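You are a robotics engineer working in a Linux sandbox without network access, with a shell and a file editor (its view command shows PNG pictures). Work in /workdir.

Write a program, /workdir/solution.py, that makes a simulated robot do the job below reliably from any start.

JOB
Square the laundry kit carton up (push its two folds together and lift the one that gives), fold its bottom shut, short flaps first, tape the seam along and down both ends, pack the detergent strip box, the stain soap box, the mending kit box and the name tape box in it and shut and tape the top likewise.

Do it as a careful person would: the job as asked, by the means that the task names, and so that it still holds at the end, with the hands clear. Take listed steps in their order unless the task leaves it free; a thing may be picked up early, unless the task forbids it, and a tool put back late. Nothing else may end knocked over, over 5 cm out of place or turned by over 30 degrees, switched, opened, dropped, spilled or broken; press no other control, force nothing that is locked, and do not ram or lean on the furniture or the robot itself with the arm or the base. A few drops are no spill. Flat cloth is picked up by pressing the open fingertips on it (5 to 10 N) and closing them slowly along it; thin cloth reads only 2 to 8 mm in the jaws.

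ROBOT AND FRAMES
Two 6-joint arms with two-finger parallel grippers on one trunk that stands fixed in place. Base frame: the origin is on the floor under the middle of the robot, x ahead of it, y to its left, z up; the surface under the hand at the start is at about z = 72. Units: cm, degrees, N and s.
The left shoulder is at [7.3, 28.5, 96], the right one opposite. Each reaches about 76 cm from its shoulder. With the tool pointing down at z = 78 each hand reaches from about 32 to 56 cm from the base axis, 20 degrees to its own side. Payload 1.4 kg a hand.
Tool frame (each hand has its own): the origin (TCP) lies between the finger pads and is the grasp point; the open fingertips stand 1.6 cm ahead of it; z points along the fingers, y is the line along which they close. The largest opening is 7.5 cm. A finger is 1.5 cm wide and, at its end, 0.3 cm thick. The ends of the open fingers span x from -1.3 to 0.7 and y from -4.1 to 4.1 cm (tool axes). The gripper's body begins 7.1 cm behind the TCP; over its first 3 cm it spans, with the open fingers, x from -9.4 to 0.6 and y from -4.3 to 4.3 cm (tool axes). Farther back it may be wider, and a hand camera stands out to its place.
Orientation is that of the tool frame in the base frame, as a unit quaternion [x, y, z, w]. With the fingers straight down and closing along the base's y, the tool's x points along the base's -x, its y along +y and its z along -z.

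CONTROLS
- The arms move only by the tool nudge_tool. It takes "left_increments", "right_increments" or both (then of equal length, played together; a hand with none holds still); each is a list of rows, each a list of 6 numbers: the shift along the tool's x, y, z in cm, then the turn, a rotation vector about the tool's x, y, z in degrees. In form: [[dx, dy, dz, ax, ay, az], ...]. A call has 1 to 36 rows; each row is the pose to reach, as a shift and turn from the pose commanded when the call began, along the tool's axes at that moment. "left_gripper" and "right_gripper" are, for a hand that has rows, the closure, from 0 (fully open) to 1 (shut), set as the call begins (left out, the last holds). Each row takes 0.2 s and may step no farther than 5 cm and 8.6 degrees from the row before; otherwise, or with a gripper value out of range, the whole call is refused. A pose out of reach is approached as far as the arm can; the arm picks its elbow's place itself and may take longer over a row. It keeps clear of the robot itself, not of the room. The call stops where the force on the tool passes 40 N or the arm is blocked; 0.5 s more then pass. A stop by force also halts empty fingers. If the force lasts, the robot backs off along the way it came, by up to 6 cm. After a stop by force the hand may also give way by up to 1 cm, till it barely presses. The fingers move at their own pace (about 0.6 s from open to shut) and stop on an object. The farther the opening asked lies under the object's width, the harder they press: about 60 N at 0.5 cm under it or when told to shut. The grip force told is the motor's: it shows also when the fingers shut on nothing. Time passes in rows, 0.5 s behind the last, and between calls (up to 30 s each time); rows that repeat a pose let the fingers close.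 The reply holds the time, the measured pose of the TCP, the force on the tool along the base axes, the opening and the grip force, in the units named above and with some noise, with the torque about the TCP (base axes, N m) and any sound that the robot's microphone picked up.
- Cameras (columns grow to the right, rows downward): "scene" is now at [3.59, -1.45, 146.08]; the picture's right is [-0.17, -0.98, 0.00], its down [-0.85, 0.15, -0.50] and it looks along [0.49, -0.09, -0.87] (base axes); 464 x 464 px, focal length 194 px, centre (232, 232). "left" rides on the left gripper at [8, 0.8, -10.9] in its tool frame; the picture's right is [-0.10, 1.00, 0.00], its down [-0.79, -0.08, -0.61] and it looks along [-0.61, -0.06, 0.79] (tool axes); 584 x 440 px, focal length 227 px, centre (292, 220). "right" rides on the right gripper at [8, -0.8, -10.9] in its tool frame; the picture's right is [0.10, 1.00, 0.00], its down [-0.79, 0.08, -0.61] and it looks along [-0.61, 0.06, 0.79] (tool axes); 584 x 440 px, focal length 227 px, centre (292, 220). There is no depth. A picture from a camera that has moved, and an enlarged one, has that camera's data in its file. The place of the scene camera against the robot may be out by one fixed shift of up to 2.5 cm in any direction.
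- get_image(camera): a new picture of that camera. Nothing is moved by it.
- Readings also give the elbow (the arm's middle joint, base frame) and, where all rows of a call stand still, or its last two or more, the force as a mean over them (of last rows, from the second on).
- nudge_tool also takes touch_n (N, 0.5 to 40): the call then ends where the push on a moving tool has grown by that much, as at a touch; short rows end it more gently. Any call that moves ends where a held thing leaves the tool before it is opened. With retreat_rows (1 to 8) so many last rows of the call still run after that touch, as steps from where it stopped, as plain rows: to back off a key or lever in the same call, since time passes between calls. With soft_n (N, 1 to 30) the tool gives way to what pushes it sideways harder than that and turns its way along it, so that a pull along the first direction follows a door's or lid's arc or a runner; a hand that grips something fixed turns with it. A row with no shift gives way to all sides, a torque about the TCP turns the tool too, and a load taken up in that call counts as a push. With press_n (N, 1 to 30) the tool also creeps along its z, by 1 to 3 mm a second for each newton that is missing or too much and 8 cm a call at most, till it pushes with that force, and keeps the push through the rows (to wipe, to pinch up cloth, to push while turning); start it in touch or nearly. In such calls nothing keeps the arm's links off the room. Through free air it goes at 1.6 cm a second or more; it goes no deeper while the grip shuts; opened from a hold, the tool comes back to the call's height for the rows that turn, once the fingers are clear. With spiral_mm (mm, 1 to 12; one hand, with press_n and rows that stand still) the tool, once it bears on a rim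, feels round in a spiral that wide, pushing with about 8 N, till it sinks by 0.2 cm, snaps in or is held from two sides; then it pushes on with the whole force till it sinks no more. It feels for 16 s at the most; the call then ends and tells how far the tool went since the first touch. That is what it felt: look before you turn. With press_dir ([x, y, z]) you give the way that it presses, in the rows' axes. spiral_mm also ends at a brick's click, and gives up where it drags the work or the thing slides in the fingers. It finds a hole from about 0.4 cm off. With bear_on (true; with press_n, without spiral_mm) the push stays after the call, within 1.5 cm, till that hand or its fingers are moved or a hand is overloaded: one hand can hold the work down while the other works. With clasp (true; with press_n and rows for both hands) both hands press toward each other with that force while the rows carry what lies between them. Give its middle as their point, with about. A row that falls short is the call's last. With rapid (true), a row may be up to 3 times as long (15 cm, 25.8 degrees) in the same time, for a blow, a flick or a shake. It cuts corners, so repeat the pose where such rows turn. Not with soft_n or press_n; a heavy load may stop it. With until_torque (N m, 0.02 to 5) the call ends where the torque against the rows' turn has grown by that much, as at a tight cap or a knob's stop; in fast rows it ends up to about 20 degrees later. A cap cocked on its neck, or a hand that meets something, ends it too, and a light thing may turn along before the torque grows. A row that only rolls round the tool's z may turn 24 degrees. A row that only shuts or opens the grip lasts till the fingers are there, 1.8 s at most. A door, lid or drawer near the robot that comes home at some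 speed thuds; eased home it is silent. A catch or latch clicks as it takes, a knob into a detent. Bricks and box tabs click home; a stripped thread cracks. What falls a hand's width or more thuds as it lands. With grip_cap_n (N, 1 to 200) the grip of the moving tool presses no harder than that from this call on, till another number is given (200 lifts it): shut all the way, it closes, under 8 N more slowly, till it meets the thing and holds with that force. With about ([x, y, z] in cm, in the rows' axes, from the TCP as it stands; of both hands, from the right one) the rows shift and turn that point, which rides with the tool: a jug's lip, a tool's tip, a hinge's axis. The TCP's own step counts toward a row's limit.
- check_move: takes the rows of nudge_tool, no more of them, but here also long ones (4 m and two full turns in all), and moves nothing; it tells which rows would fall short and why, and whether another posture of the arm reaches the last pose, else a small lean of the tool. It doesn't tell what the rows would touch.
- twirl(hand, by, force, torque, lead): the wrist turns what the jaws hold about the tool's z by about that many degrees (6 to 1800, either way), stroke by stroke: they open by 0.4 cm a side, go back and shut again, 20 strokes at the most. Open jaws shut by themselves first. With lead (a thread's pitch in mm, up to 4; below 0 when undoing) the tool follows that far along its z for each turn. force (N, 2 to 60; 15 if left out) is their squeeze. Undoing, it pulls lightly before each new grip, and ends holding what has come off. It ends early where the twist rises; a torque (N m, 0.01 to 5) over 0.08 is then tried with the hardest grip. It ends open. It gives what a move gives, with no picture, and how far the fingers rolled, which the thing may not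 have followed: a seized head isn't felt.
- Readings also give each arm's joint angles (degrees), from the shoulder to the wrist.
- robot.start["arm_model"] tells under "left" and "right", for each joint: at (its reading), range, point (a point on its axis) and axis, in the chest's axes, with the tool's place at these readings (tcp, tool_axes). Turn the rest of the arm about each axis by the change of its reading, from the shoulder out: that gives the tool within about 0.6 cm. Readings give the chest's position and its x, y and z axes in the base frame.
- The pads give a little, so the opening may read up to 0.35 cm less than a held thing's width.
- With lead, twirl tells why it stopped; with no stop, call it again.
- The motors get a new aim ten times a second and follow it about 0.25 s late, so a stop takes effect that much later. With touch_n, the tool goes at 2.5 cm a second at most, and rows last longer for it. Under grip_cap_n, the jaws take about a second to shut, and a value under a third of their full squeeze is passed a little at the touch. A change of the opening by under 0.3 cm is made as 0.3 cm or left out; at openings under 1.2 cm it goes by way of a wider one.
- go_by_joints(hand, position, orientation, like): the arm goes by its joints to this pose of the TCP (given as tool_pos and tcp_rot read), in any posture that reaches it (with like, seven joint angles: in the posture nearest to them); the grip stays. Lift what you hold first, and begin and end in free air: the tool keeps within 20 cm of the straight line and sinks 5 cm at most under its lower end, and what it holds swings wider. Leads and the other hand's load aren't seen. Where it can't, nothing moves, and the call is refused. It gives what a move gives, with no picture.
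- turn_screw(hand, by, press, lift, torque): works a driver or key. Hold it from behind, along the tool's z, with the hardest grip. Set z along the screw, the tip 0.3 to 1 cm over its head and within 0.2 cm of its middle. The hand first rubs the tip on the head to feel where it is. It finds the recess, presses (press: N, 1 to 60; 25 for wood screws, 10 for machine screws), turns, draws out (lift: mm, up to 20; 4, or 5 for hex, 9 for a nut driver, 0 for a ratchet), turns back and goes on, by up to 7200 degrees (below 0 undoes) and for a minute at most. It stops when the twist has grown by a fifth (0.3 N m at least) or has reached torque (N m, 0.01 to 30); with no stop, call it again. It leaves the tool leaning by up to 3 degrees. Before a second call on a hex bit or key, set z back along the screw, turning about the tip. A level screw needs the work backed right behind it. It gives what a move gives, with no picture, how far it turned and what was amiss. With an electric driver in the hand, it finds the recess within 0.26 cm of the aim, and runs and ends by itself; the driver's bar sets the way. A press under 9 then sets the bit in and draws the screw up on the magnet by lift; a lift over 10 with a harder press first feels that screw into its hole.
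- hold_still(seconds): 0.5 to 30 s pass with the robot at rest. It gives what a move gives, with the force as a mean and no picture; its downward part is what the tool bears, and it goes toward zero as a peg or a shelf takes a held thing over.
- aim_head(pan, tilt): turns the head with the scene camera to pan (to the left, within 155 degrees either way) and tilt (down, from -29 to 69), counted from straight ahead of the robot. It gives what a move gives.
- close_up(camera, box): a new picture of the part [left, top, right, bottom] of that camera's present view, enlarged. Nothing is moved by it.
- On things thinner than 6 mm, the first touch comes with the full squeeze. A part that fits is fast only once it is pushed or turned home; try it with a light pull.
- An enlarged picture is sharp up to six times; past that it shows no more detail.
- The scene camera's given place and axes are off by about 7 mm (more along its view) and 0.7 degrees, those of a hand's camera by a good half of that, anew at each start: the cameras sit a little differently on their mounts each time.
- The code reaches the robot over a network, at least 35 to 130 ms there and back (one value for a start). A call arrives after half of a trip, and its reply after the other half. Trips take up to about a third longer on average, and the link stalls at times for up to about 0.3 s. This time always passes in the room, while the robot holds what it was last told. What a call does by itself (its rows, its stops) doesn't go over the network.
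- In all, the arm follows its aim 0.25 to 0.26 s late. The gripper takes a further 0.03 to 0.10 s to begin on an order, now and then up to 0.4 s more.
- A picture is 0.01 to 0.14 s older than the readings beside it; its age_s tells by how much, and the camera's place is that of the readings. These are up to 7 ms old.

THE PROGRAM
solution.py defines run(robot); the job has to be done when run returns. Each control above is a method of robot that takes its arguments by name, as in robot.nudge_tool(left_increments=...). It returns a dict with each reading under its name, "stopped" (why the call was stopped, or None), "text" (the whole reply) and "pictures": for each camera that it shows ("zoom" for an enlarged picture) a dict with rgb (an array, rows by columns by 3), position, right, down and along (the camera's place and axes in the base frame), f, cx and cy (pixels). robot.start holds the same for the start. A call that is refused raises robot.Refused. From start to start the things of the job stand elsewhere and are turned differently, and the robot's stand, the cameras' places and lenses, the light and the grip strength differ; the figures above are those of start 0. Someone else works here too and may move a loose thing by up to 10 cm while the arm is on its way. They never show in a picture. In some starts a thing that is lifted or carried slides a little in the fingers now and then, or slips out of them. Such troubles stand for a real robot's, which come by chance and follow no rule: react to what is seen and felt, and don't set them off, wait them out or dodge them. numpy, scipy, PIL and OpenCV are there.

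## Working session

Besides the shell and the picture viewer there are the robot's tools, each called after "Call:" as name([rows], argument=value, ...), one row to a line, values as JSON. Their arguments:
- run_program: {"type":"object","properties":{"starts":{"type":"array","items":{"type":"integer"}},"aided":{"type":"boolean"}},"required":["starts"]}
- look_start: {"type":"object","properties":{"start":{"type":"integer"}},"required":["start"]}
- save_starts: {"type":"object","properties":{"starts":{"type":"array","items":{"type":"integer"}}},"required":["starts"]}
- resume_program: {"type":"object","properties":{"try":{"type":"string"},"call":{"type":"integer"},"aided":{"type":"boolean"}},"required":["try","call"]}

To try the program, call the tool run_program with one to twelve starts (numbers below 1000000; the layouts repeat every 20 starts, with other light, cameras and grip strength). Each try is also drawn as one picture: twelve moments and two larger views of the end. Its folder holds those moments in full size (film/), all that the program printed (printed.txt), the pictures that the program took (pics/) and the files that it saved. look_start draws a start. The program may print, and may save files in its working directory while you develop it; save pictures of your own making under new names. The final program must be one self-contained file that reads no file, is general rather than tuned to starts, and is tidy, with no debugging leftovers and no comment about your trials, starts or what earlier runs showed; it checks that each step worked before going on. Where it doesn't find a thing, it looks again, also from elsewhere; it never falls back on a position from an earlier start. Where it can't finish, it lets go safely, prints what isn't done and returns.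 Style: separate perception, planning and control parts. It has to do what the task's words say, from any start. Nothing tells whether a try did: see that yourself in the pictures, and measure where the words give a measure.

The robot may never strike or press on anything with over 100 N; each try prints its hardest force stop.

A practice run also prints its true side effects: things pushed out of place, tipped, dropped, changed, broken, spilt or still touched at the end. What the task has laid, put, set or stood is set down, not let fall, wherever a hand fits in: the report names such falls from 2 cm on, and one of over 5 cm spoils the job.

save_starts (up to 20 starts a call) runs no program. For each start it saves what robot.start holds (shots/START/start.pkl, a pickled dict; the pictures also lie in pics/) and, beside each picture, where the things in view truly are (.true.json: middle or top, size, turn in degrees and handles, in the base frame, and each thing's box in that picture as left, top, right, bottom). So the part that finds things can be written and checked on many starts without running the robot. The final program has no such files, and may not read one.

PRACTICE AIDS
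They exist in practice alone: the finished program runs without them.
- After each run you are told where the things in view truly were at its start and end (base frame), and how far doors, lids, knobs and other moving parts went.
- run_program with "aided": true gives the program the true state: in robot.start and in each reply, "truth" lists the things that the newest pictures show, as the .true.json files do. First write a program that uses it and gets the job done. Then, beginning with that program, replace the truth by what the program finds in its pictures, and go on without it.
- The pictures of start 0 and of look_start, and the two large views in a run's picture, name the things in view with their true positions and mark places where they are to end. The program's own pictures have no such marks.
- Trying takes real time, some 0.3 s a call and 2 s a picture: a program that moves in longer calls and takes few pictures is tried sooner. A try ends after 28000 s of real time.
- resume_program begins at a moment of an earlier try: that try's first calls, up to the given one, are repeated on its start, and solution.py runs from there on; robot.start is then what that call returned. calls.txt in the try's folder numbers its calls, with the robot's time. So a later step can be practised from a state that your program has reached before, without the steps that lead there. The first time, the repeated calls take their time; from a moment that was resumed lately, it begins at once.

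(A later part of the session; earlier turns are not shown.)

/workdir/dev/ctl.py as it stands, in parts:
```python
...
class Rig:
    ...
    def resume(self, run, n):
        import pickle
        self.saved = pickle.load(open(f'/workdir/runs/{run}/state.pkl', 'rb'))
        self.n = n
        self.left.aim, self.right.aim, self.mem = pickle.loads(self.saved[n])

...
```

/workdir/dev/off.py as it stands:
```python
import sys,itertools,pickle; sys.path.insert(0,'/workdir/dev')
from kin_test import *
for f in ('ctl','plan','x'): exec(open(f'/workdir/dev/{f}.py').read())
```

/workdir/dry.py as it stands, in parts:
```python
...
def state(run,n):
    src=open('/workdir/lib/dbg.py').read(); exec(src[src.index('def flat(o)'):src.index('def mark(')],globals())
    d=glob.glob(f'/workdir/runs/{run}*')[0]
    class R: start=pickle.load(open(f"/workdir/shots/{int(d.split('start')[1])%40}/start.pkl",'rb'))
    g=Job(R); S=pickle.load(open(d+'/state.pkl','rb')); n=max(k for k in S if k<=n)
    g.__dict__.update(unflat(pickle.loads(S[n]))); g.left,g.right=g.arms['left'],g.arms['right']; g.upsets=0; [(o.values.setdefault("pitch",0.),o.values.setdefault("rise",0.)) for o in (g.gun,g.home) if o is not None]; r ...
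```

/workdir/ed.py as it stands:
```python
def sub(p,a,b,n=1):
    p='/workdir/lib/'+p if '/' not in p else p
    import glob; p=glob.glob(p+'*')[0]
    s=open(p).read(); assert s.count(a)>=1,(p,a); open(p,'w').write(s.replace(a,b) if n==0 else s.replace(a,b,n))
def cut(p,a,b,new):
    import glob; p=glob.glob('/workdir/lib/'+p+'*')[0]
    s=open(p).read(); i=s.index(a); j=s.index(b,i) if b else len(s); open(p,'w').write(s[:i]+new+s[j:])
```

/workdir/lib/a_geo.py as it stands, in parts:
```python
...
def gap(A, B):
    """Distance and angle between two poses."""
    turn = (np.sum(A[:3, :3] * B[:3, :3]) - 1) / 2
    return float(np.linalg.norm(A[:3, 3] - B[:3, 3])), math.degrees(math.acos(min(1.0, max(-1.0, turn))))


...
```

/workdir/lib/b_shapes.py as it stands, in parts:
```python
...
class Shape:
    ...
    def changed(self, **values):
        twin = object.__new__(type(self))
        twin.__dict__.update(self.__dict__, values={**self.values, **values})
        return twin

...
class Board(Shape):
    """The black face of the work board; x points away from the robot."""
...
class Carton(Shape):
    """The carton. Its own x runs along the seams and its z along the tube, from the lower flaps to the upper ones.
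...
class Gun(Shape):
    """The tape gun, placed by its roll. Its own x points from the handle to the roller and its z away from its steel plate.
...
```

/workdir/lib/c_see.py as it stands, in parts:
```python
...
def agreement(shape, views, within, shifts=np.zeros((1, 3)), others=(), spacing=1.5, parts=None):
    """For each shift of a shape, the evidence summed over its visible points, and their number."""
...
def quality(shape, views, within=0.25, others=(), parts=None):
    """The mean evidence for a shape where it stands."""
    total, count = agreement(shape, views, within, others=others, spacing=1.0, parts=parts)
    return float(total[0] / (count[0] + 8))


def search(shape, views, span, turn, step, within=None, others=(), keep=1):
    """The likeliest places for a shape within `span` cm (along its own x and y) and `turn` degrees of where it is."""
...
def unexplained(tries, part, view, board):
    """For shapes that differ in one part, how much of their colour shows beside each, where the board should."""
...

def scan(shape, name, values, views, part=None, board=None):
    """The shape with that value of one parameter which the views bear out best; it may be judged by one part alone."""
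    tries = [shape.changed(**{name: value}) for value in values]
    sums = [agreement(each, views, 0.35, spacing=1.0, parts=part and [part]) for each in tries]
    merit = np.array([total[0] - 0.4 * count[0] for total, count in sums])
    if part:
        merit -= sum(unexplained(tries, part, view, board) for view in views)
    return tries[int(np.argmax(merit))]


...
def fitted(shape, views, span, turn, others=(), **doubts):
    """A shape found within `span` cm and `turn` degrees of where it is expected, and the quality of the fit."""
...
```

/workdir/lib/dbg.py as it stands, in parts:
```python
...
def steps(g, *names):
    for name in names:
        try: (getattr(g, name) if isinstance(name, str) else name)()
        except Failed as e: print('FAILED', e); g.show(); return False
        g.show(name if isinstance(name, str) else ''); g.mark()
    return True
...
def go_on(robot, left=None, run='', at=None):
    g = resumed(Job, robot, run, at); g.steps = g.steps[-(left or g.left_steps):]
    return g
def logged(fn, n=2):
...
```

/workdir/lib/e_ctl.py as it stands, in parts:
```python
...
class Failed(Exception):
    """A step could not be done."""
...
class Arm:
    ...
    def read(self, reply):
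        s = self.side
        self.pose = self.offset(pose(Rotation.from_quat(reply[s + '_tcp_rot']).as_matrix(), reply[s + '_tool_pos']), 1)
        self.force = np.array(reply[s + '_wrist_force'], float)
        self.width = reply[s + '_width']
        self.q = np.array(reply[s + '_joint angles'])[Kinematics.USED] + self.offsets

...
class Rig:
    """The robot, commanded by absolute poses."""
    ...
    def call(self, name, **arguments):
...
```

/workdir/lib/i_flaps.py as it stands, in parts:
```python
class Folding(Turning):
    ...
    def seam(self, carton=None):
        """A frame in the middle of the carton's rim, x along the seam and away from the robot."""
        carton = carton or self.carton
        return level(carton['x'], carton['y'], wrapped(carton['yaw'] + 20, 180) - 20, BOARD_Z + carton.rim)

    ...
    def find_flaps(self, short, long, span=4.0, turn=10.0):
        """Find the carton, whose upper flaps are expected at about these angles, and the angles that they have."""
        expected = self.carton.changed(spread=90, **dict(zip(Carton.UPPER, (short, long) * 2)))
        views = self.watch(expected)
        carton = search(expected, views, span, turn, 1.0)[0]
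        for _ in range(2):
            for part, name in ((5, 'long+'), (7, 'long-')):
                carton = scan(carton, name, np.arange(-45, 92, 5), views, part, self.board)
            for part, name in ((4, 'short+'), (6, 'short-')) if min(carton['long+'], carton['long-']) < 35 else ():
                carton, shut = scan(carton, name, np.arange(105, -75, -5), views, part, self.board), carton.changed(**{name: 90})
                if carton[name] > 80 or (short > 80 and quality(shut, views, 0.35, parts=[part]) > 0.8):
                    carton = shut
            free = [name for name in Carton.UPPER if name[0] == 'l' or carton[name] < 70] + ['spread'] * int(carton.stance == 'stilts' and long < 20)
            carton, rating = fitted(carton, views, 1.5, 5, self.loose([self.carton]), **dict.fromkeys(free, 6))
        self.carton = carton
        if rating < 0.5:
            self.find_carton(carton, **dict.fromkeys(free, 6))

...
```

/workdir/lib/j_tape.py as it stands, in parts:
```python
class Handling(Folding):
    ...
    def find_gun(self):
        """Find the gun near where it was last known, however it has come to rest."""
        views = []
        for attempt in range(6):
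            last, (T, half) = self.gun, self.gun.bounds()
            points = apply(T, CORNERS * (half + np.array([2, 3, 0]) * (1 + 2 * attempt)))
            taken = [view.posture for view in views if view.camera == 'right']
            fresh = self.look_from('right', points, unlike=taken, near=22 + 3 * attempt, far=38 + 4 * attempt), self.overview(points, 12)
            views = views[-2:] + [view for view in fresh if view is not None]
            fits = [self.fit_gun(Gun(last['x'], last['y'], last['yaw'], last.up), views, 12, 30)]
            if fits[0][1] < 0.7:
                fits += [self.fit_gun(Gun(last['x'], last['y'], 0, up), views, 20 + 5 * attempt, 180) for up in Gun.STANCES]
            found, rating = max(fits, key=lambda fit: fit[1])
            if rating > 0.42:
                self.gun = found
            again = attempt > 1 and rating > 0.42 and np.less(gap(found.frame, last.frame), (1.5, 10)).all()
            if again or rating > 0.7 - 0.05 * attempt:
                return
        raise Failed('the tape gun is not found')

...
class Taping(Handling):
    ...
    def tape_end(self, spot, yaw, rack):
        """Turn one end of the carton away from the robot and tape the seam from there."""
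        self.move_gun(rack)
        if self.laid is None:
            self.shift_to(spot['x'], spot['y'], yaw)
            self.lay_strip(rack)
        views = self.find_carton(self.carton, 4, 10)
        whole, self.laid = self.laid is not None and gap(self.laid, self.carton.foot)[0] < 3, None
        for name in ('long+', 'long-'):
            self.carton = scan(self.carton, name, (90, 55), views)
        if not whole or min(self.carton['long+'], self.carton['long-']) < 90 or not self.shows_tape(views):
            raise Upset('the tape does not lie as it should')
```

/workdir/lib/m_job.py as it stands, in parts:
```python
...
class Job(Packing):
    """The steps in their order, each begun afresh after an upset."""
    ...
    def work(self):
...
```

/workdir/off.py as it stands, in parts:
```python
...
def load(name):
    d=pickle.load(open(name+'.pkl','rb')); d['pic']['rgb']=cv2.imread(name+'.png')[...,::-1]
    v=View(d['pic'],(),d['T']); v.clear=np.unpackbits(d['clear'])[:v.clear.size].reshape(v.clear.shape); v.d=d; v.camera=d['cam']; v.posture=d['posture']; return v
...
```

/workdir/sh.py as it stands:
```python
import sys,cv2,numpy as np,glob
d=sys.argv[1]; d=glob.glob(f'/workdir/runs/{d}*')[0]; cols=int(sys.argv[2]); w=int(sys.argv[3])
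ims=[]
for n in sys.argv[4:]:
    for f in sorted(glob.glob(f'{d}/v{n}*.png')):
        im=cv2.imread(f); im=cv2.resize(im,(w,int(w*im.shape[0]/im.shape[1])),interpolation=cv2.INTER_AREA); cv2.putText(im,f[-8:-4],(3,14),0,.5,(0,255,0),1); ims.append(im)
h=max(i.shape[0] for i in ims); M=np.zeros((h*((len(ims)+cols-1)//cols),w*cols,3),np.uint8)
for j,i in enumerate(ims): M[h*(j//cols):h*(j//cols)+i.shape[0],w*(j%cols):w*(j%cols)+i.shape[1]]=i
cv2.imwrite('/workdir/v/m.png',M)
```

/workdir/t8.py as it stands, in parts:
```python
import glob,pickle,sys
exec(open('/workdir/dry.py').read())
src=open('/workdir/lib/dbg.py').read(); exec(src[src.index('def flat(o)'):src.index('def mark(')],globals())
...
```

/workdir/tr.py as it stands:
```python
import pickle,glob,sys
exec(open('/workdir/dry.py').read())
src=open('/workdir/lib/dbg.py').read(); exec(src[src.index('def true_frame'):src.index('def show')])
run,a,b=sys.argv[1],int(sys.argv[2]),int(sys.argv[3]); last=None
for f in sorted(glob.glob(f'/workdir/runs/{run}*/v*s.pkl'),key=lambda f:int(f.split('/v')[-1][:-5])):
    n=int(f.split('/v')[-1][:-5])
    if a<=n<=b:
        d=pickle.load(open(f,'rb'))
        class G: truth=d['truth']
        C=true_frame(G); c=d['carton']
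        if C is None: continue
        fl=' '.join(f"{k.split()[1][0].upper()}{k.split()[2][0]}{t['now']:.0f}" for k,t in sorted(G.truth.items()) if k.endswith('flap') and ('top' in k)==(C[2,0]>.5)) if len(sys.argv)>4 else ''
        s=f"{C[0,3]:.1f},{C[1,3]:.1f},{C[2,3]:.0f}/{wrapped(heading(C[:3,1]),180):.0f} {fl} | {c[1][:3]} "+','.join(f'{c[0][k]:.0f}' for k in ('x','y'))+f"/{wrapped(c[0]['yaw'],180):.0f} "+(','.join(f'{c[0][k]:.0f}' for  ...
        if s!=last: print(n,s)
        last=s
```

```bash
cd /workdir; cat > t4.py <<'EOF'
exec(open('/workdir/dry.py').read())
import re
for run in ('139_start30','139_start41','139_start44','139_start29'):
    log=open(f'runs/{run}/log.txt').read()
    S=pickle.load(open(f'runs/{run}/state.pkl','rb'))
    files=sorted(glob.glob(f'runs/{run}/v*.pkl'),key=lambda f:int(re.search(r'v(\d+)',f.split('/')[-1]).group(1)))
    ns=[int(re.search(r'v(\d+)',f.split('/')[-1]).group(1)) for f in files]
    for n in sorted(S):
        g=state(run,n)
        if g.carton is None or g.carton['long+']<35: continue
        vs=[load(f[:-4]) for f,k in zip(files,ns) if n-3<k<=n]
        if len(vs)<2: continue
        out=[]
        for name,part in (('long+',5),('long-',7)):
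            tries=[g.carton.changed(**{name:v}) for v in (90,55)]
            sums=[agreement(e,vs,0.35,spacing=1.0) for e in tries]
            m=[t[0]-.4*c[0] for t,c in sums]
            out.append(f"{m[0]-m[1]:6.1f} ({sums[0][1][0]:.0f}) q={quality(tries[0],vs,.35,parts=[part]):.2f}/{quality(tries[1],vs,.35,parts=[part]):.2f}")
        print(run,n,round(g.carton['long+']),*out)
# the refused ones in 30
g=state('139_start30',520); run='139_start30'
files=sorted(glob.glob(f'runs/{run}/v*.pkl'),key=lambda f:int(re.search(r'v(\d+)',f.split('/')[-1]).group(1)))
print([f.split('/')[-1][:-4] for f in files if 330<int(re.search(r'v(\d+)',f.split('/')[-1]).group(1))<520])
EOF
timeout 550 python3 t4.py; grep -n "^#" runs/139_start30/log.txt | cut -c1-100 | sed -n 1,40p | grep "s "
```

```text
139_start30 271 50  -32.5 (855) q=0.58/0.84  -21.3 (894) q=0.60/0.82
139_start30 545 90   44.9 (810) q=0.66/0.59    3.9 (810) q=0.71/0.65
139_start30 871 90    1.6 (817) q=0.57/0.56   43.6 (817) q=0.56/0.44
139_start30 1559 53  -37.9 (673) q=0.65/0.92  -54.2 (640) q=0.59/0.88
139_start30 1649 90   38.3 (654) q=0.85/0.58   42.4 (654) q=0.65/0.53
139_start30 1744 90   49.9 (682) q=0.60/0.52   22.3 (682) q=0.86/0.67
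139_start30 1991 90   40.5 (444) q=0.61/0.46   28.9 (444) q=0.84/0.55
139_start41 181 52  -29.9 (715) q=0.60/0.89  -47.5 (657) q=0.44/0.78
139_start41 266 90   22.1 (634) q=0.70/0.59   35.6 (634) q=0.79/0.61
139_start41 343 90   24.7 (770) q=0.73/0.58   40.3 (770) q=0.66/0.59
139_start44 157 52  -34.9 (819) q=0.65/0.85  -31.3 (842) q=0.61/0.90
139_start44 290 90   44.1 (838) q=0.83/0.78   32.6 (838) q=0.74/0.45
139_start44 388 90   18.5 (786) q=0.75/0.55   15.4 (786) q=0.68/0.71
139_start44 658 50  -33.4 (639) q=0.69/0.90   -0.8 (693) q=0.70/0.83
139_start44 727 90   40.6 (629) q=0.75/0.45   65.0 (629) q=0.75/0.56
139_start44 818 90   69.1 (655) q=0.73/0.56   28.5 (655) q=0.78/0.59
139_start44 839 90   68.7 (645) q=0.73/0.57   29.6 (645) q=0.78/0.60
139_start29 513 58   -5.1 (882) q=0.68/0.72   -6.7 (906) q=0.73/0.85
139_start29 596 90   47.0 (808) q=0.80/0.68   41.7 (808) q=0.67/0.50
139_start29 673 90   39.5 (804) q=0.70/0.51   35.4 (804) q=0.67/0.66
139_start29 983 52   -2.9 (690) q=0.74/0.88  -18.3 (683) q=0.71/0.90
139_start29 1059 90   36.4 (661) q=0.77/0.56   46.9 (661) q=0.74/0.57
139_start29 1149 90   43.3 (673) q=0.77/0.65   47.8 (673) q=0.64/0.51
139_start29 1176 90   47.8 (652) q=0.74/0.56   48.3 (652) q=0.66/0.51
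['v338r', 'v339s', 'v342r', 'v343s', 'v345s', 'v346l', 'v347r', 'v359r', 'v360s', 'v362r', 'v363s', 'v365r', 'v366s', 'v368s', 'v369l', 'v370r', 'v379s', 'v380l', 'v381r', 'v383s', 'v384l', 'v385r', 'v390r', 'v391s', 'v393r', 'v394s', 'v396r', 'v397s', 'v399s', 'v400l', 'v401r', 'v429s', 'v430l', 'v431r', 'v436s', 'v437l', 'v438r', 'v440s', 'v441l', 'v442r', 'v447r', 'v448s', 'v450r', 'v451s', 'v453r', 'v454s', 'v456s', 'v457l', 'v458r', 'v487s', 'v488l', 'v489r', 'v494s', 'v495l', 'v496r', 'v498s', 'v499l', 'v500r', 'v505r', 'v506s', 'v508r', 'v509s', 'v511r', 'v512s', 'v514s', 'v515l', 'v516r']
1:#27 82s begin | 31,-26/45 2,0,0,0,0 
24:#108 241s clear_ | 32,-21/71 2,0,0,0,0 
31:#141 326s square 36,-14,81/71 | 37,-14/70 91,0,0,0,0 
34:#160 370s stand 34,-16,86/20 Bb=-12 Lw=90 | 34,-17/18 90,0,0,0,0 
39:#271 611s <lambd 34,-16,86/-17 Bb=54 Fb=54 Lb=102 Rb=100 | 34,-16/-18 90,90,50,90,54 
176:#545 1382s tape_e 35,-19,86/-56 Bb=91 Fb=91 | 35,-19/-57 90,90,90,90,90 rip snap
310:#871 2208s tape_e 35,-18,86/-59 | 36,-19/-59 90,90,90,90,90 rip snap
317:#920 2314s <lambd 36,-18,78/84 Rb=97 | 37,-18/83 90,0,0,0,0 
324:#969 2409s open_w 34,-17,78/-35 Bt=-20 Ft=-19 Lt=-30 Rt=-29 | 34,-17/-37 90,-30,-18,-29,-21 
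331:#1007 2485s pack 30,-26,78/-27 Bt=-8 Ft=-9 Lt=-22 Rb=90 | 30,-26/-29 90,-30,-18,-29,-21 
372:#1118 2692s pack 30,-26,78/-27 | 31,-27/-28 90,-30,-18,-29,-21 
378:#1139 2736s pack 30,-26,78/-27 | 31,-27/-28 90,-30,-18,-29,-21 
383:#1160 2777s pack 30,-26,78/-27 | 31,-27/-28 90,-30,-18,-29,-21 
394:#1559 3701s <lambd 35,-14,78/1 Bt=53 Ft=53 Lt=100 Rt=89 | 35,-14/-2 90,90,53,90,52 
437:#1634 R p=14.8,-35.7,117.6 c=14.8,-35.7,117.6 F=-0,1,-5 w=2.18  STOP ow 1: joint 4 at its end (1
439:#1636 R p=14.8,-35.7,117.6 c=14.8,-35.7,117.6 F=0,0,-5 w=2.18  STOP ow 1: joint 4 at its end (1 
441:#1649 3915s tape_e 38,-12,78/-63 Bt=90 Ft=90 | 39,-12/-65 90,90,90,90,90 rip snap
466:#1744 4112s tape_e 38,-13,78/-61 Lb=99 | 38,-13/-63 90,90,90,90,90 rip snap
519:#1991 4523s finish 38,-13,78/-61 | 38,-13/-63 90,90,90,90,90 
```

```bash
cd /workdir; cat > t4.py <<'EOF'
exec(open('/workdir/dry.py').read())
import re
def merits(c,name,part,vs,board):
    vals=np.arange(105,-75,-5); tries=[c.changed(**{name:v}) for v in vals]
    sums=[agreement(e,vs,0.35,spacing=1.0,parts=[part]) for e in tries]
    m=np.array([t[0]-.4*k[0] for t,k in sums])-sum(unexplained(tries,part,v,board) for v in vs)
    return f"{name} shut {m[vals>80].max():5.0f} mid {m[(vals<=80)&(vals>20)].max():5.0f} up {m[vals<=20].max():5.0f} @{vals[vals<=20][m[vals<=20].argmax()]}"
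for run in ('139_start41','139_start30','139_start44','139_start29'):
    files=sorted(glob.glob(f'runs/{run}/v*.pkl'),key=lambda f:int(re.search(r'v(\d+)',f.split('/')[-1]).group(1)))
    ns=[int(re.search(r'v(\d+)',f.split('/')[-1]).group(1)) for f in files]
    last=0
    for f,n in zip(files,ns):
        if not f.endswith('r.pkl') or n-1 not in ns or n-2 not in ns: continue
        d=pickle.load(open(f,'rb')); c=d['carton']
        if not c or c[1]!='upright' or c[0]['long+']>20 or c[0]['long+']==0: continue
        T=d['truth']; ang=[round(T[k]['now']) for k in ('c left top flap','c right top flap') if k in T]
        if n-last<12: continue
        last=n
        v=dict(c[0]); C=Carton(v.pop('x'),v.pop('y'),v.pop('yaw'),'upright',**v).changed(**{'long+':-18,'long-':-18})
        vs=[load(x[:-4]) for x,k in zip(files,ns) if n-3<k<=n]; B=Board(*d['board'].values())
        C=fitted(C,vs,2,6)[0]
        print(run[4:],n,ang,merits(C,'short+',4,vs,B),'|',merits(C,'short-',6,vs,B))
EOF
timeout 550 python3 t4.py | head -40
```

```text
start41 440 [1, 1] short+ shut    12 mid    22 up    39 @0 | short- shut    12 mid     8 up    15 @15
start41 453 [-30, -30] short+ shut     7 mid    19 up    51 @-35 | short- shut    13 mid     8 up    10 @15
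start41 476 [-30, -30] short+ shut    19 mid    27 up    46 @-35 | short- shut    10 mid     8 up    17 @5
start41 494 [-31, -30] short+ shut     3 mid    10 up    50 @-30 | short- shut    12 mid     6 up     7 @-35
start41 509 [-30, -30] short+ shut    12 mid    18 up    41 @-30 | short- shut    19 mid    14 up    16 @10
start41 527 [-31, -30] short+ shut     7 mid    10 up    17 @-35 | short- shut    11 mid     9 up     7 @20
start41 550 [-31, -30] short+ shut     3 mid     6 up    11 @-10 | short- shut   -17 mid   -17 up    14 @-35
start41 572 [-31, -30] short+ shut     3 mid     6 up    12 @-10 | short- shut   -15 mid   -15 up    14 @-30
start41 594 [-31, -30] short+ shut     2 mid     6 up     9 @-5 | short- shut   -15 mid   -14 up    14 @-35
start41 608 [-31, -30] short+ shut     2 mid     5 up     9 @-5 | short- shut   -14 mid   -11 up    14 @-30
start41 645 [-30, -30] short+ shut    11 mid    13 up    20 @15 | short- shut   -17 mid   -17 up    26 @-30
start41 671 [-30, -30] short+ shut    13 mid    13 up    19 @15 | short- shut   -17 mid   -17 up    27 @-30
start41 691 [-30, -30] short+ shut     2 mid     4 up     8 @-5 | short- shut   -14 mid   -13 up    14 @-35
start41 729 [-30, -30] short+ shut    12 mid    11 up    19 @15 | short- shut   -15 mid   -15 up    28 @-30
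start41 755 [-30, -30] short+ shut    10 mid    12 up    18 @10 | short- shut   -16 mid   -16 up    27 @-30
start41 785 [-30, -30] short+ shut    11 mid    12 up    19 @15 | short- shut   -16 mid   -17 up    27 @-30
start30 954 [1, 1] short+ shut     2 mid    -0 up    18 @5 | short- shut    19 mid    16 up    33 @0
start30 969 [-30, -29] short+ shut   -33 mid   -40 up    61 @-25 | short- shut    12 mid    28 up    46 @-30
start30 986 [-22, -29] short+ shut    -1 mid     6 up    46 @-30 | short- shut     6 mid    16 up    21 @-20
start30 1000 [-22, -29] short+ shut     7 mid     7 up    30 @-35 | short- shut    -3 mid     7 up    16 @-20
start30 1014 [-22, -29] short+ shut    14 mid    11 up    19 @-10 | short- shut    -1 mid     2 up     0 @20
start30 1074 [] short+ shut     0 mid     0 up     0 @20 | short- shut     0 mid     0 up     0 @20
start30 1164 [-23, -29] short+ shut    18 mid    20 up    36 @-40 | short- shut     1 mid     8 up    15 @-20
start30 1181 [-23, -29] short+ shut   -44 mid   -39 up    50 @-30 | short- shut    11 mid    24 up    34 @-20
start30 1203 [-23, -29] short+ shut   -28 mid   -19 up    58 @-30 | short- shut     5 mid    19 up    41 @-20
start30 1228 [98, 51] short+ shut    18 mid    47 up    -7 @20 | short- shut    42 mid    42 up    31 @-10
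start30 1245 [98, 51] short+ shut     8 mid    45 up   -13 @20 | short- shut    39 mid    41 up    21 @15
start30 1268 [98, 92] short+ shut    50 mid    37 up   -16 @20 | short- shut    38 mid    39 up    19 @15
start30 1300 [98, 71] short+ shut    16 mid    18 up   -23 @20 | short- shut    -3 mid    -5 up    -3 @0
start30 1315 [98, 71] short+ shut    29 mid    43 up    -2 @20 | short- shut    32 mid    32 up    16 @20
start30 1337 [98, 71] short+ shut    22 mid    55 up    -5 @20 | short- shut    43 mid    41 up    31 @-10
start30 1361 [100, 92] short+ shut    61 mid    42 up    -2 @20 | short- shut    45 mid    43 up    31 @10
start30 1386 [100, 71] short+ shut    28 mid    45 up    -5 @20 | short- shut    34 mid    34 up    36 @-10
start30 1404 [100, 71] short+ shut    22 mid    56 up    -2 @20 | short- shut    44 mid    41 up    37 @-10
start30 1428 [100, 93] short+ shut    61 mid    42 up    -1 @20 | short- shut    46 mid    47 up    32 @5
start30 1462 [100, 71] short+ shut    12 mid    21 up   -24 @15 | short- shut    12 mid     6 up    17 @-5
start30 1478 [100, 71] short+ shut    29 mid    44 up    -2 @20 | short- shut    31 mid    31 up    17 @20
start30 1500 [100, 71] short+ shut    23 mid    55 up    -4 @20 | short- shut    44 mid    40 up    35 @-10
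start30 1525 [100, 71] short+ shut    22 mid    54 up    -1 @20 | short- shut    45 mid    41 up    25 @10
start30 1559 [100, 89] short+ shut    16 mid    13 up   -14 @20 | short- shut    17 mid    24 up    20 @5
```

```bash
cd /workdir; cat > e1.py <<'EOF'
from ed import *
sub('c_', '''def scan(shape, name, values, views, part=None, board=None):
    """The shape with that value of one parameter which the views bear out best; it may be judged by one part alone."""''',
'''def scan(shape, name, values, views, part=None, board=None, pull=0.0):
    """The shape with that value of one parameter which the views bear out best; it may be judged by one part alone.

    `pull` is the evidence that is needed for each unit by which the value changes."""''')
sub('c_', "    merit = np.array([total[0] - 0.4 * count[0] for total, count in sums])\n", "    merit = np.array([total[0] - 0.4 * count[0] for total, count in sums]) - pull * np.abs(np.subtract(values, shape[name]))\n")
sub('i_', """                carton, shut = scan(carton, name, np.arange(105, -75, -5), views, part, self.board), carton.changed(**{name: 90})
""", """                carton = scan(carton, name, np.arange(105, -75, -5), views, part, self.board, 0.1 * (short < -5))
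                shut = carton.changed(**{name: 90})
""")
sub('j_', "scan(self.carton, name, (90, 55), views)", "scan(self.carton, name, (90, 55), views, pull=0.4)")
sub('j_', """            if fits[0][1] < 0.7:
                fits += [""", """            if fits[0][1] > 0.6 and np.less(gap(fits[0][0].frame, last.frame), (2, 8)).all() and last.up == Gun.FLAT:
                self.gun = fits[0][0]
                return
            if fits[0][1] < 0.7:
                fits += [""")
EOF
python3 e1.py; sed -n 332,394p runs/139_start30/log.txt | cut -c1-190 | grep -v "fit \|stroke\|^\["; python3 tr.py 139_start30 1160 1560 f | awk 'NR%2==0' | head -30
```

```text
  pack stain -99.0 (0, 0, 12, 0)
  shove stain left 2.1 [-3.6  2.6  0. ] 6 [-74.  55. -29.] 28.2 24.6
  confirm stain soap box 0.55 0.53 [0.3 0. ] 3
  pack stain -99.0 (0, 0, 12, 0)
  relay stain right 0.9 (0, -2.6, 42, 8) [ 59. -11.   0.]
  confirm stain soap box 0.27 0.65 [2.1 0. ] 2
the stain soap box has been moved; trying again
  pack stain -99.0 (180, 0, 12, 0)
  shove stain right 2.4 [-3.6  2.6  0. ] 6 [68. 55. 23.] 27.6 23.9
  confirm stain soap box 0.56 0.66 [0.9 6. ] 2
  pack stain -99.0 (180, 0, 12, 0)
  shove stain right 2.2 [-3.6  2.6  0. ] 6 [68. 55. 23.] 28.5 24.9
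  confirm stain soap box 0.61 0.61 [0.7 0. ] 2
  pack stain -99.0 (180, 0, 12, 0)
  shove stain left 2.5 [-3.   2.6  0. ] 6 [ 60.  55. -30.] 28.8 25.5
#1081 L p=63.6,-9.0,76.4 c=63.6,-9.0,76.4 F=2,-2,-0 Bb=90 Bt=-8 Fb=90 Ft=-9 Lb=99  STOP ow 4: the arm would meet the other arm; short by 1.7 cm and 0. q=[ 31.  71.  64. -10.  91.  91.]
  pack stain -99.0 (180, 0, 12, 0)
  relay stain right 2.9 (0, 0, 42, 8) [ 53. -13. -30.]
  confirm stain soap box 0.23 0.62 [1.6 0. ] 2
  pack stain 2.4 (0, 0, 12, 0)
  confirm stain soap box 0.6 0.64 [0.9 0. ] 2
  confirm carton 0.68 0.69 [0.5 2. ] 2
  stow [ 0.  12.  18.   2.2] depth -0.0
  inside 4.3 4.4 0.0 0.0
#1118 2692s pack 30,-26,78/-27 | 31,-27/-28 90,-30,-18,-29,-21 
  pack mendi 1.9 (180, 0, 18, 7)
  confirm mending kit box 0.62 0.86 [0.8 0. ] 2
  confirm carton 0.7 0.7 [0.7 2. ] 2
  stow [ 0.  18.  18.   3.8] depth -0.4
  inside 1.3 3.9 5.6 0.0
#1139 2736s pack 30,-26,78/-27 | 31,-27/-28 90,-30,-18,-29,-21 
  pack name  3.8 (180, -1.3, 18, 0)
  confirm carton 0.66 0.66 [0.5 2. ] 2
  stow [-1.3 12.  13.   3.8] depth -0.3
  inside 1.3 0.6 5.9 4.3
#1160 2777s pack 30,-26,78/-27 | 31,-27/-28 90,-30,-18,-29,-21 
  pinch 9.0 8.5 15.5
  shorts [ 6. -1.  6.] [-1.  1.  2.] -0.2 None
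  confirm carton 0.69 0.69 [0. 2.] 3
  shorts [ 8. -2.  8.] [0. 1. 2.] -2.6 None
  pinch 9.0 11.6 15.6
  shorts [6. 1. 7.] [-0.  1.  3.] -2.7 None
  shorts [7. 2. 6.] [0. 1. 1.] -2.7 None
  pinch 9.0 8.3 16.0
  confirm carton 0.71 0.72 [0. 2.] 3
  shorts [7. 1. 6.] [-1.  1.  0.] 1.0 None
#1559 3701s <lambd 35,-14,78/1 Bt=53 Ft=53 Lt=100 Rt=89 | 35,-14/-2 90,90,53,90,52 
1167 30.2,-26.0,78/-27 Bt-8 Ft-9 Lt-23 Rt-29 | upr 30,-26/-28 90,-33,-7,-22,-4
1183 36.2,-15.4,78/-20 Bt-6 Ft-0 Lt-23 Rt-29 | upr 37,-16/-22 90,-33,-7,-22,-4
1201 36.2,-15.4,78/-20 Bt-16 Ft-17 Lt-23 Rt-29 | upr 37,-16/-22 90,-30,-12,-21,-12
1226 36.0,-15.3,78/-20 Bt-16 Ft-17 Lt98 Rt51 | upr 37,-16/-22 90,-31,-15,-22,-18
1243 36.0,-15.3,78/-20 Bt-17 Ft-18 Lt98 Rt51 | upr 36,-16/-22 90,48,-12,90,-12
1266 35.8,-15.2,78/-20 Bt-17 Ft-18 Lt98 Rt92 | upr 36,-16/-22 90,49,-16,80,-18
1298 32.3,-19.4,78/2 Bt-16 Ft3 Lt98 Rt71 | upr 36,-16/-22 90,90,-21,90,-18
1313 35.3,-15.4,78/-8 Bt-11 Ft3 Lt98 Rt71 | upr 36,-16/-13 90,70,4,90,-18
1322 35.2,-15.4,78/-8 Bt-11 Ft3 Lt98 Rt71 | upr 35,-16/-10 90,70,5,90,-11
1340 35.3,-15.3,78/-9 Bt-18 Ft-16 Lt98 Rt71 | upr 36,-16/-10 90,70,-16,90,-16
1364 35.1,-15.3,78/-8 Bt-18 Ft-16 Lt100 Rt92 | upr 35,-16/-10 90,90,-15,90,-17
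1389 35.0,-15.4,78/-8 Bt-18 Ft2 Lt100 Rt71 | upr 35,-16/-11 90,70,4,-10,-18
1407 35.1,-15.3,78/-9 Bt-18 Ft-21 Lt100 Rt71 | upr 35,-16/-11 90,70,-20,90,-16
1431 35.0,-15.3,78/-9 Bt-18 Ft-21 Lt100 Rt93 | upr 35,-16/-10 90,90,-19,90,-18
1465 32.9,-19.7,78/9 Bt-18 Ft3 Lt100 Rt71 | upr 33,-20/7 90,70,3,80,-18
1480 35.3,-15.1,78/-8 Bt-18 Ft3 Lt100 Rt71 | upr 36,-16/-10 90,70,3,80,-18
1498 35.3,-15.0,78/-8 Bt-18 Ft-16 Lt100 Rt71 | upr 36,-15/-10 90,70,-12,-10,-12
1523 35.1,-13.5,78/-0 Bt-18 Ft-16 Lt100 Rt71 | upr 35,-15/-10 90,70,-13,90,-16
1557 35.1,-13.5,78/1 Bt53 Ft53 Lt100 Rt89 | upr 35,-14/-2 90,70,-14,90,-17
```

```bash
cd /workdir; sed -n '1266,1300p' runs/139_start30/calls.txt | cut -c1-210; python3 sh.py 139_start30 3 1500 1266s 1267l 1268r 1298s 1299l 1300r 2>&1 | tail -2; ls runs/139_start30/v12[6-9]*png runs/139_start30/v130*png
```

```text
1266 3035.4 s close_up
1267 3035.5 s get_image
1268 3035.7 s get_image
1269 3041.5 s nudge_tool
1270 3049.1 s nudge_tool
1271 3049.3 s close_up
1272 3049.4 s get_image
1273 3049.6 s get_image
1274 3051.5 s nudge_tool
1275 3053.1 s nudge_tool
1276 3054.3 s nudge_tool
1277 3055.7 s nudge_tool
1278 3057.0 s nudge_tool
1279 3058.6 s nudge_tool
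1280 3059.9 s nudge_tool
1281 3061.1 s nudge_tool
1282 3062.4 s nudge_tool
1283 3063.6 s nudge_tool
1284 3066.1 s nudge_tool
1285 3070.9 s nudge_tool
1286 3072.5 s nudge_tool
1287 3073.8 s nudge_tool
1288 3074.8 s nudge_tool
1289 3076.1 s nudge_tool
1290 3077.3 s nudge_tool
1291 3078.6 s nudge_tool
1292 3080.8 s nudge_tool
1293 3101.5 s hold_still
1294 3104.3 s nudge_tool
1295 3105.3 s go_by_joints
1296 3112.7 s nudge_tool
1297 3114.4 s nudge_tool
1298 3114.6 s close_up
1299 3114.8 s get_image
1300 3115.0 s get_image
runs/139_start30/v1266s.png
runs/139_start30/v1267l.png
runs/139_start30/v1268r.png
runs/139_start30/v1271s.png
runs/139_start30/v1272l.png
runs/139_start30/v1273r.png
runs/139_start30/v1298s.png
runs/139_start30/v1299l.png
runs/139_start30/v1300r.png
runs/139_start30/v1302s.png
runs/139_start30/v1303l.png
runs/139_start30/v1304r.png
```

```bash
cd /workdir; python3 sh.py 139_start30 3 1400 1266s 1268r 1271s 1298s 1299l 1300r; python3 tr.py 139_start30 1260 1305 f | head
```

```text
1266 35.8,-15.2,78/-20 Bt-17 Ft-18 Lt98 Rt92 | upr 36,-16/-22 90,49,-16,80,-18
1271 35.8,-15.2,78/-20 Bt-17 Ft-18 Lt98 Rt92 | upr 36,-16/-22 90,90,-21,90,-18
1298 32.3,-19.4,78/2 Bt-16 Ft3 Lt98 Rt71 | upr 36,-16/-22 90,90,-21,90,-18
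1302 32.3,-19.4,78/2 Bt-16 Ft3 Lt98 Rt71 | upr 33,-20/1 90,70,4,90,-18
```

View /workdir/v/m.png

```text
read_image /workdir/v/m.png failed: ret.returncode=1, ret.stderr=b'convert: the picture is 4200x2800 pixels; each side may be at most 4096\n'
```

```bash
cd /workdir; python3 sh.py 139_start30 3 460 1266s 1268r 1271s 1298s 1299l 1300r
```

```text
(no output)
```

View /workdir/v/m.png

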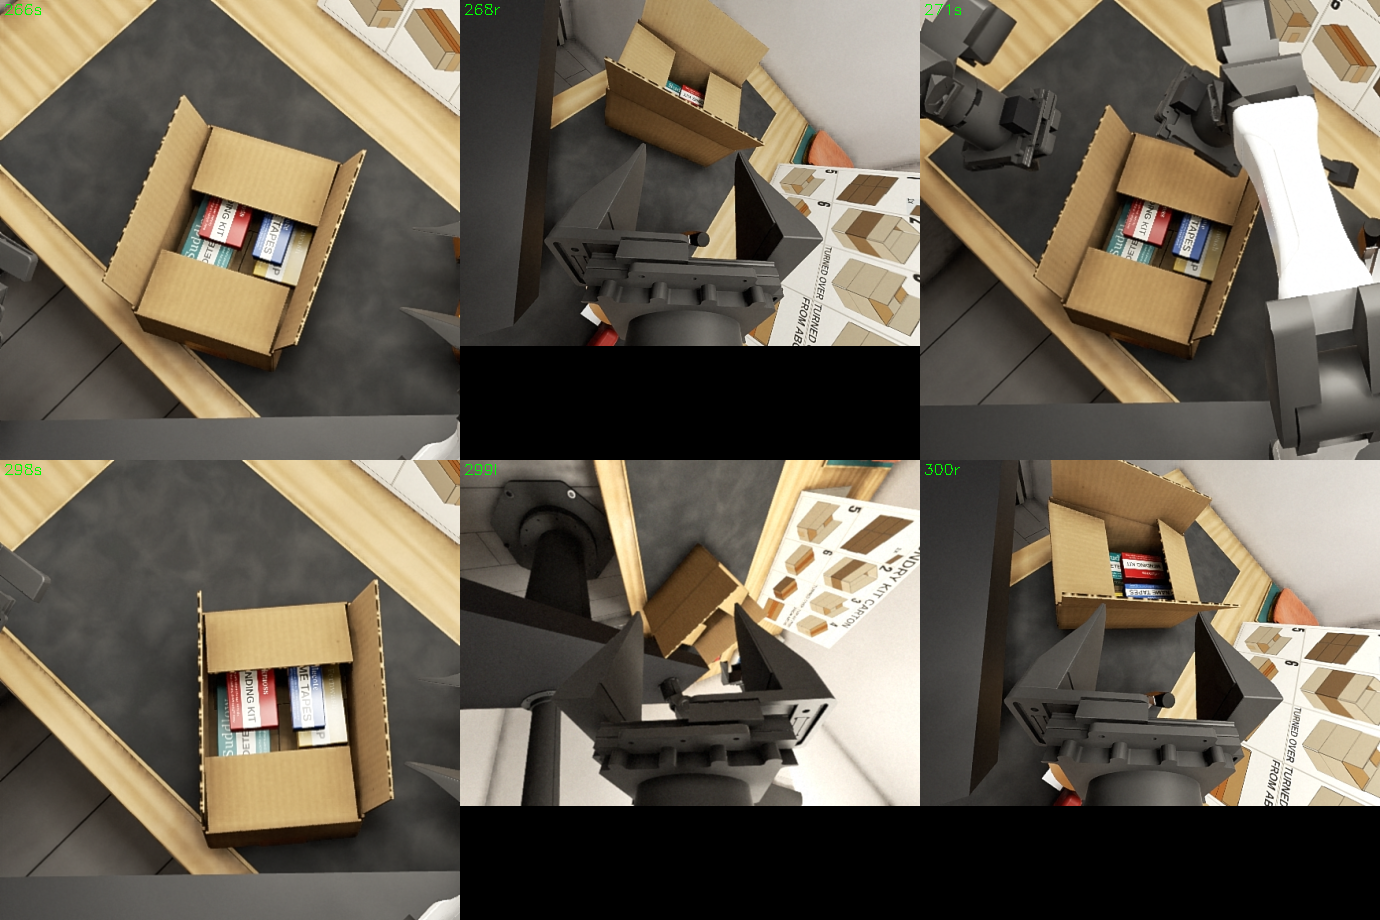

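```bash
cd /workdir; cat > lib/x3.py <<'EOF'
def run(robot):
    def main():
        g = go_on(robot, 3, '139_start30', 1160); g.steps = g.steps[:1]
        _fo, _fs = Job.fold_over, Job.fold_shorts
        count = [0]
        def fo(self, side, ways):
            Rig.VERBOSE = True; self.ref = self.seam(); self.body = 2; count[0] += 1
            _m = Rig.move
            def m(self, *a, **k):
                r = _m(self, *a, **k); self.call('get_image', camera='scene')
                print('      ', *[f"{n.split()[1][0]}={t['now']:.0f}" for n, t in sorted(self.truth.items()) if n.endswith('top flap')]); return r
            Rig.move = m
            try: return _fo(self, side, ways)
            finally:
                Rig.VERBOSE = False; Rig.move = _m
                if count[0] > 1: raise Failed('enough')
        def fs(self, packed):
            Rig.VERBOSE = True; self.ref = self.seam(); self.body = 2
            try: return _fs(self, packed)
            finally: Rig.VERBOSE = False
        Job.fold_over, Job.fold_shorts = fo, fs
        g.work()
    logged(main)
EOF
./mkj x3
```

```text
(no output)
```

Call:
resume_program(try="139_start30", call=1160, aided=true)

```text
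start 30: the program ran to its end; ended at 3310 s after 266 calls; force stops 3, the hardest at 48 N; side effects: none; picture: runs/143_start30/film.png
truly, at the start (base frame, cm): detergent strip box middle [59.0, -16.4, 74.3], turned 22.0 degrees; laundry kit carton inside top [32.9, -17.1, 80.7], turned -134.0 degrees; stain soap box middle [67.4, -7.0, 74.4], turned 148.0 degrees; mending kit box middle [48.9, -1.2, 74.0], turned -131.0 degrees; name tape box middle [44.9, 5.5, 74.1], turned -137.0 degrees; laundry kit carton back top flap middle [32.1, -37.1, 74.0], turned to 0.0 degrees (shut 90.0, open 0.0); laundry kit carton front top flap middle [42.5, -26.3, 73.1], turned to 0.0 degrees (shut 90.0, open 0.0); laundry kit carton left top flap middle [44.7, -23.5, 73.7], turned to 0.0 degrees (shut 90.0, open 0.0); black work board middle [30.9, -27.0, 72.4], turned -134.0 degrees; laundry kit carton back wall middle [25.7, -30.9, 74.0], turned to 178.0 degrees (shut 90.0, open 0.0); laundry kit carton left wall middle [38.5, -17.6, 73.7], turned to 2.0 degrees (shut 90.0, open 0.0); laundry kit carton left bottom flap middle [32.4, -11.7, 73.7], turned to 0.0 degrees (shut 90.0, open 0.0); laundry kit carton front bottom flap middle [29.7, -14.0, 73.1], turned to 0.0 degrees (shut 90.0, open 0.0); laundry kit carton back bottom flap middle [19.3, -24.8, 74.0], turned to 0.0 degrees (shut 90.0, open 0.0); carton leaflet middle [62.2, -46.7, 85.3], turned -133.0 degrees; red tape gun middle [8.2, -50.9, 75.8], turned -44.0 degrees
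truly, at the end (base frame, cm): laundry kit carton middle [33.0, -12.0, 78.1], turned 5.0 degrees; detergent strip box middle [36.2, -15.7, 75.0], turned 4.0 degrees; laundry kit carton inside top [33.6, -19.6, 73.7], turned 5.0 degrees; stain soap box middle [36.9, -23.7, 75.0], turned -172.0 degrees; mending kit box middle [37.6, -16.5, 77.5], turned -173.0 degrees; name tape box middle [38.2, -22.2, 77.8], turned -173.0 degrees; laundry kit carton front top flap middle [33.0, -12.1, 87.0], turned to 2.5 degrees (shut 90.0, open 0.0); laundry kit carton right top flap middle [41.5, -19.1, 84.1], turned to 70.8 degrees (shut 90.0, open 0.0); laundry kit carton back top flap middle [35.0, -28.3, 86.9], turned to -17.1 degrees (shut 90.0, open 0.0); laundry kit carton left top flap middle [26.5, -20.0, 82.2], turned to 99.3 degrees (shut 90.0, open 0.0); laundry kit carton back wall middle [34.9, -27.2, 78.1], turned to 92.6 degrees (shut 90.0, open 0.0); laundry kit carton front bottom flap middle [33.3, -15.8, 73.1], turned to 90.0 degrees (shut 90.0, open 0.0); laundry kit carton right wall middle [45.1, -18.7, 78.1], turned to 87.4 degrees (shut 90.0, open 0.0); laundry kit carton back bottom flap middle [34.6, -23.4, 73.1], turned to 90.0 degrees (shut 90.0, open 0.0); laundry kit carton right bottom flap middle [41.3, -19.1, 73.4], turned to 89.7 degrees (shut 90.0, open 0.0); laundry kit carton left wall middle [22.8, -20.5, 78.1], turned to 87.4 degrees (shut 90.0, open 0.0)
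truly, parts that move: laundry kit carton back top flap turns from 90 (shut) to 0 (open) degrees: 0 at the start, -40.4 to 3.7 on the way, -17.1 at the end; laundry kit carton front top flap turns from 90 (shut) to 0 (open) degrees: 0 at the start, -39 to 12.7 on the way, 2.5 at the end; laundry kit carton left top flap turns from 90 (shut) to 0 (open) degrees: 0 at the start, -56.6 to 164 on the way, 99.3 at the end; laundry kit carton back wall turns from 90 (shut) to 0 (open) degrees: 178 at the start, 45.5 to 178 on the way, 92.6 at the end; laundry kit carton left wall turns from 90 (shut) to 0 (open) degrees: 2 at the start, 2 to 134.5 on the way, 87.4 at the end; laundry kit carton left bottom flap turns from 90 (shut) to 0 (open) degrees: 0 at the start, 0 to 167.8 on the way, 98.9 at the end; laundry kit carton front bottom flap turns from 90 (shut) to 0 (open) degrees: 0 at the start, -24.8 to 90.7 on the way, 90 at the end; laundry kit carton back bottom flap turns from 90 (shut) to 0 (open) degrees: 0 at the start, -41.8 to 90.7 on the way, 90 at the end
#1425 3308s <lambd 34,-20,78/6 Bt=-17 Ft=2 Lt=99 Rt=71 | 35,-16/-7 90,90,-15,90,-16 
Stopped: enough. Not done: fold the top shut.
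```

```bash
cd /workdir; cut -c1-175 runs/143_start30/log.txt | sed -n 1,200p | awk '/shorts/{c++} c>=2' | head -60
```

```text
  shorts [ 5. -1.  7.] [-1.  1.  3.] -2.6 None
#1261 L p=-7.4,-0.8,10.5 c=-7.0,-0.8,10.6 F=2,-1,0 R p=7.3,1.1,10.4 c=7.0,0.8,10.6 F=-1,1,-1 Lt=98 Rt=93 C=-0.6,0.2/1  
  plan fold_over right 2.5 (85, 26, 7.3)
#1269 L p=0.5,13.3,10.3 c=1.0,13.2,11.0 F=-1,-1,-0 C=-0.6,0.1/2  
       b=-16 f=-17 l=98 r=92
#1271 R p=7.1,-3.0,11.0 c=7.3,-3.0,11.0 F=-1,-0,-0 C=-0.6,0.1/2  
       b=-16 f=-17 l=98 r=92
#1276 R p=7.1,-3.1,3.0 c=7.3,-3.0,3.0 F=1,0,0 C=-0.5,0.1/2  
       b=-16 f=-17 l=98 r=92
#1278 R p=7.4,-2.9,-0.4 c=7.5,-2.9,-0.5 F=-1,-1,1 C=-0.5,0.1/2  
       b=-16 f=-17 l=98 r=92
#1280 R p=7.5,-2.9,-0.5 c=7.5,-2.9,-0.5 F=-0,-0,0 C=-0.5,0.1/2  STOP in row 2 (right hand): the force on the tool changed by as muc
       b=-16 f=-17 l=98 r=93
#1282 R p=7.3,-3.0,-1.0 c=6.6,-3.8,-1.4 F=0,-0,2 Rt=98 C=-0.5,0.1/2  
       b=-16 f=-17 l=98 r=98
#1284 L p=0.5,12.5,5.7 c=1.0,12.5,6.3 F=-3,1,-1 C=-0.5,0.1/2  
       b=-16 f=-17 l=98 r=98
#1286 L p=0.9,9.2,6.2 c=1.5,8.8,6.6 F=-1,2,3 Ft=-10 C=-0.5,0.1/2  
       b=-16 f=-10 l=98 r=98
#1288 L p=1.2,7.5,5.7 c=1.7,7.0,5.9 F=-2,3,4 Ft=4 C=-0.5,0.1/2  
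       b=-16 f=4 l=98 r=98
#1290 L p=0.9,6.6,4.3 c=1.5,5.5,5.1 F=-0,2,0 Ft=10 C=-0.6,-0.0/2  
       b=-16 f=10 l=98 r=100
#1292 L p=0.7,4.8,3.9 c=1.6,3.5,5.0 F=-0,2,1 Rt=102 C=-1.9,-2.6/15  
       b=-16 f=11 l=98 r=102
#1294 L p=0.7,3.4,2.5 c=1.9,2.1,4.0 F=-0,4,2 Rt=106 C=-2.5,-5.4/27  
       b=-16 f=13 l=98 r=106
#1296 L p=-0.4,3.8,-0.7 c=-0.1,3.8,-1.0 F=-3,5,10 Ft=3 C=-2.5,-5.3/27  
       b=-16 f=3 l=98 r=105
#1298 R p=2.0,-12.4,6.3 c=2.0,-12.5,6.3 F=-0,-0,0 Rt=70 C=-2.5,-5.3/27  
       b=-16 f=3 l=98 r=70
#1300 R p=1.9,-8.9,6.0 c=2.0,-8.9,6.0 F=0,-0,-0 C=-2.4,-5.4/27  
       b=-16 f=3 l=98 r=70
#1302 R p=2.1,-7.5,5.5 c=2.1,-7.3,5.5 F=-0,-1,0 C=-2.4,-5.4/27  
       b=-16 f=3 l=98 r=70
#1304 R p=2.1,-6.0,4.9 c=2.0,-5.8,4.9 F=1,0,0 C=-2.4,-5.4/27  
       b=-16 f=3 l=98 r=70
#1306 R p=1.9,-4.6,4.1 c=1.9,-4.4,4.2 F=0,0,1 C=-2.5,-5.4/27  
       b=-16 f=3 l=98 r=70
#1308 R p=2.0,-3.4,3.0 c=2.0,-3.2,3.0 F=-0,1,0 C=-2.5,-5.4/27  
       b=-16 f=3 l=98 r=70
  pinch 9.0 10.5 15.5
  pair 1.4 ((85, 0), (85, 0))
#1359 L p=-10.9,7.8,15.3 c=-10.7,7.2,15.3 F=-1,-0,1 R p=1.2,-11.7,12.4 c=1.2,-11.7,12.2 F=-2,1,-1 Ft=-17 Rt=60 C=-0.3,0.4/2  
#1360 L p=-14.3,-0.5,9.7 c=-13.9,-0.8,9.6 F=-1,2,0 R p=13.7,0.8,9.7 c=13.9,0.8,9.6 F=-2,0,-0 C=-0.3,0.4/1  
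#1364 L p=-14.0,-0.6,5.7 c=-13.5,-0.8,5.4 F=0,-1,-0 R p=13.5,0.8,5.6 c=13.5,0.8,5.4 F=0,0,1 C=-0.3,0.4/1  
#1365 L p=-13.6,-0.9,5.4 c=-13.0,-1.0,5.2 F=-2,0,0 R p=13.5,0.8,5.4 c=13.5,0.8,5.3 F=-2,-1,-1 C=-0.3,0.4/1  
#1366 L p=-11.1,-0.8,5.2 c=-10.6,-0.9,5.1 F=-1,0,-0 R p=11.2,0.8,5.1 c=11.2,0.8,5.2 F=2,-1,-0 C=-0.3,0.4/1  
#1367 L p=-9.7,-0.5,4.8 c=-9.2,-0.6,4.7 F=0,-1,1 R p=9.7,0.4,4.8 c=9.7,0.4,4.9 F=-1,-1,-0 C=-0.3,0.4/1  
#1368 L p=-8.2,0.0,3.8 c=-7.6,-0.1,3.8 F=-1,2,-1 R p=8.2,-0.0,4.0 c=8.2,-0.0,3.9 F=-1,-1,-0 C=-0.3,0.4/1  
#1369 L p=-7.1,-0.1,2.7 c=-6.4,-0.1,2.5 F=-1,1,-0 R p=7.1,0.1,2.5 c=7.1,0.0,2.4 F=-1,-0,-0 C=-0.3,0.4/1  
#1370 L p=-6.3,-0.0,0.8 c=-5.6,0.0,0.7 F=-2,1,1 R p=6.4,0.1,1.0 c=6.3,-0.1,0.7 F=-0,-1,1 Rt=76 C=-0.3,0.4/1  
#1371 R p=7.0,-1.3,-2.8 c=7.3,-2.0,-2.6 F=-0,1,3 Rt=118 C=-0.3,0.4/1  STOP in row 14 (right hand): the force on the tool changed by as mu
#1372 L p=-10.0,2.3,-4.5 c=-11.5,3.2,-5.3 F=7,0,8 Lt=164 C=-0.3,0.4/1  
  shorts [ 7. -1.  8.] [-0.  2.  2.] -2.8 None
#1374 L p=-7.3,-0.6,10.5 c=-7.0,-0.8,10.6 F=-0,-1,-1 R p=7.1,1.0,10.3 c=7.0,0.8,10.6 F=-1,1,-0 Lt=100 Rt=93 C=-0.4,0.4/2  
  plan fold_over right 1.8 (85, 26, 6.3)
#1383 L p=1.5,13.7,10.7 c=2.0,13.2,11.0 F=-2,0,-1 C=-0.4,0.3/2  
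       b=-17 f=-17 l=100 r=93
#1385 R p=6.2,-2.9,11.0 c=6.3,-3.0,11.0 F=1,-1,1 C=-0.3,0.3/2  
```

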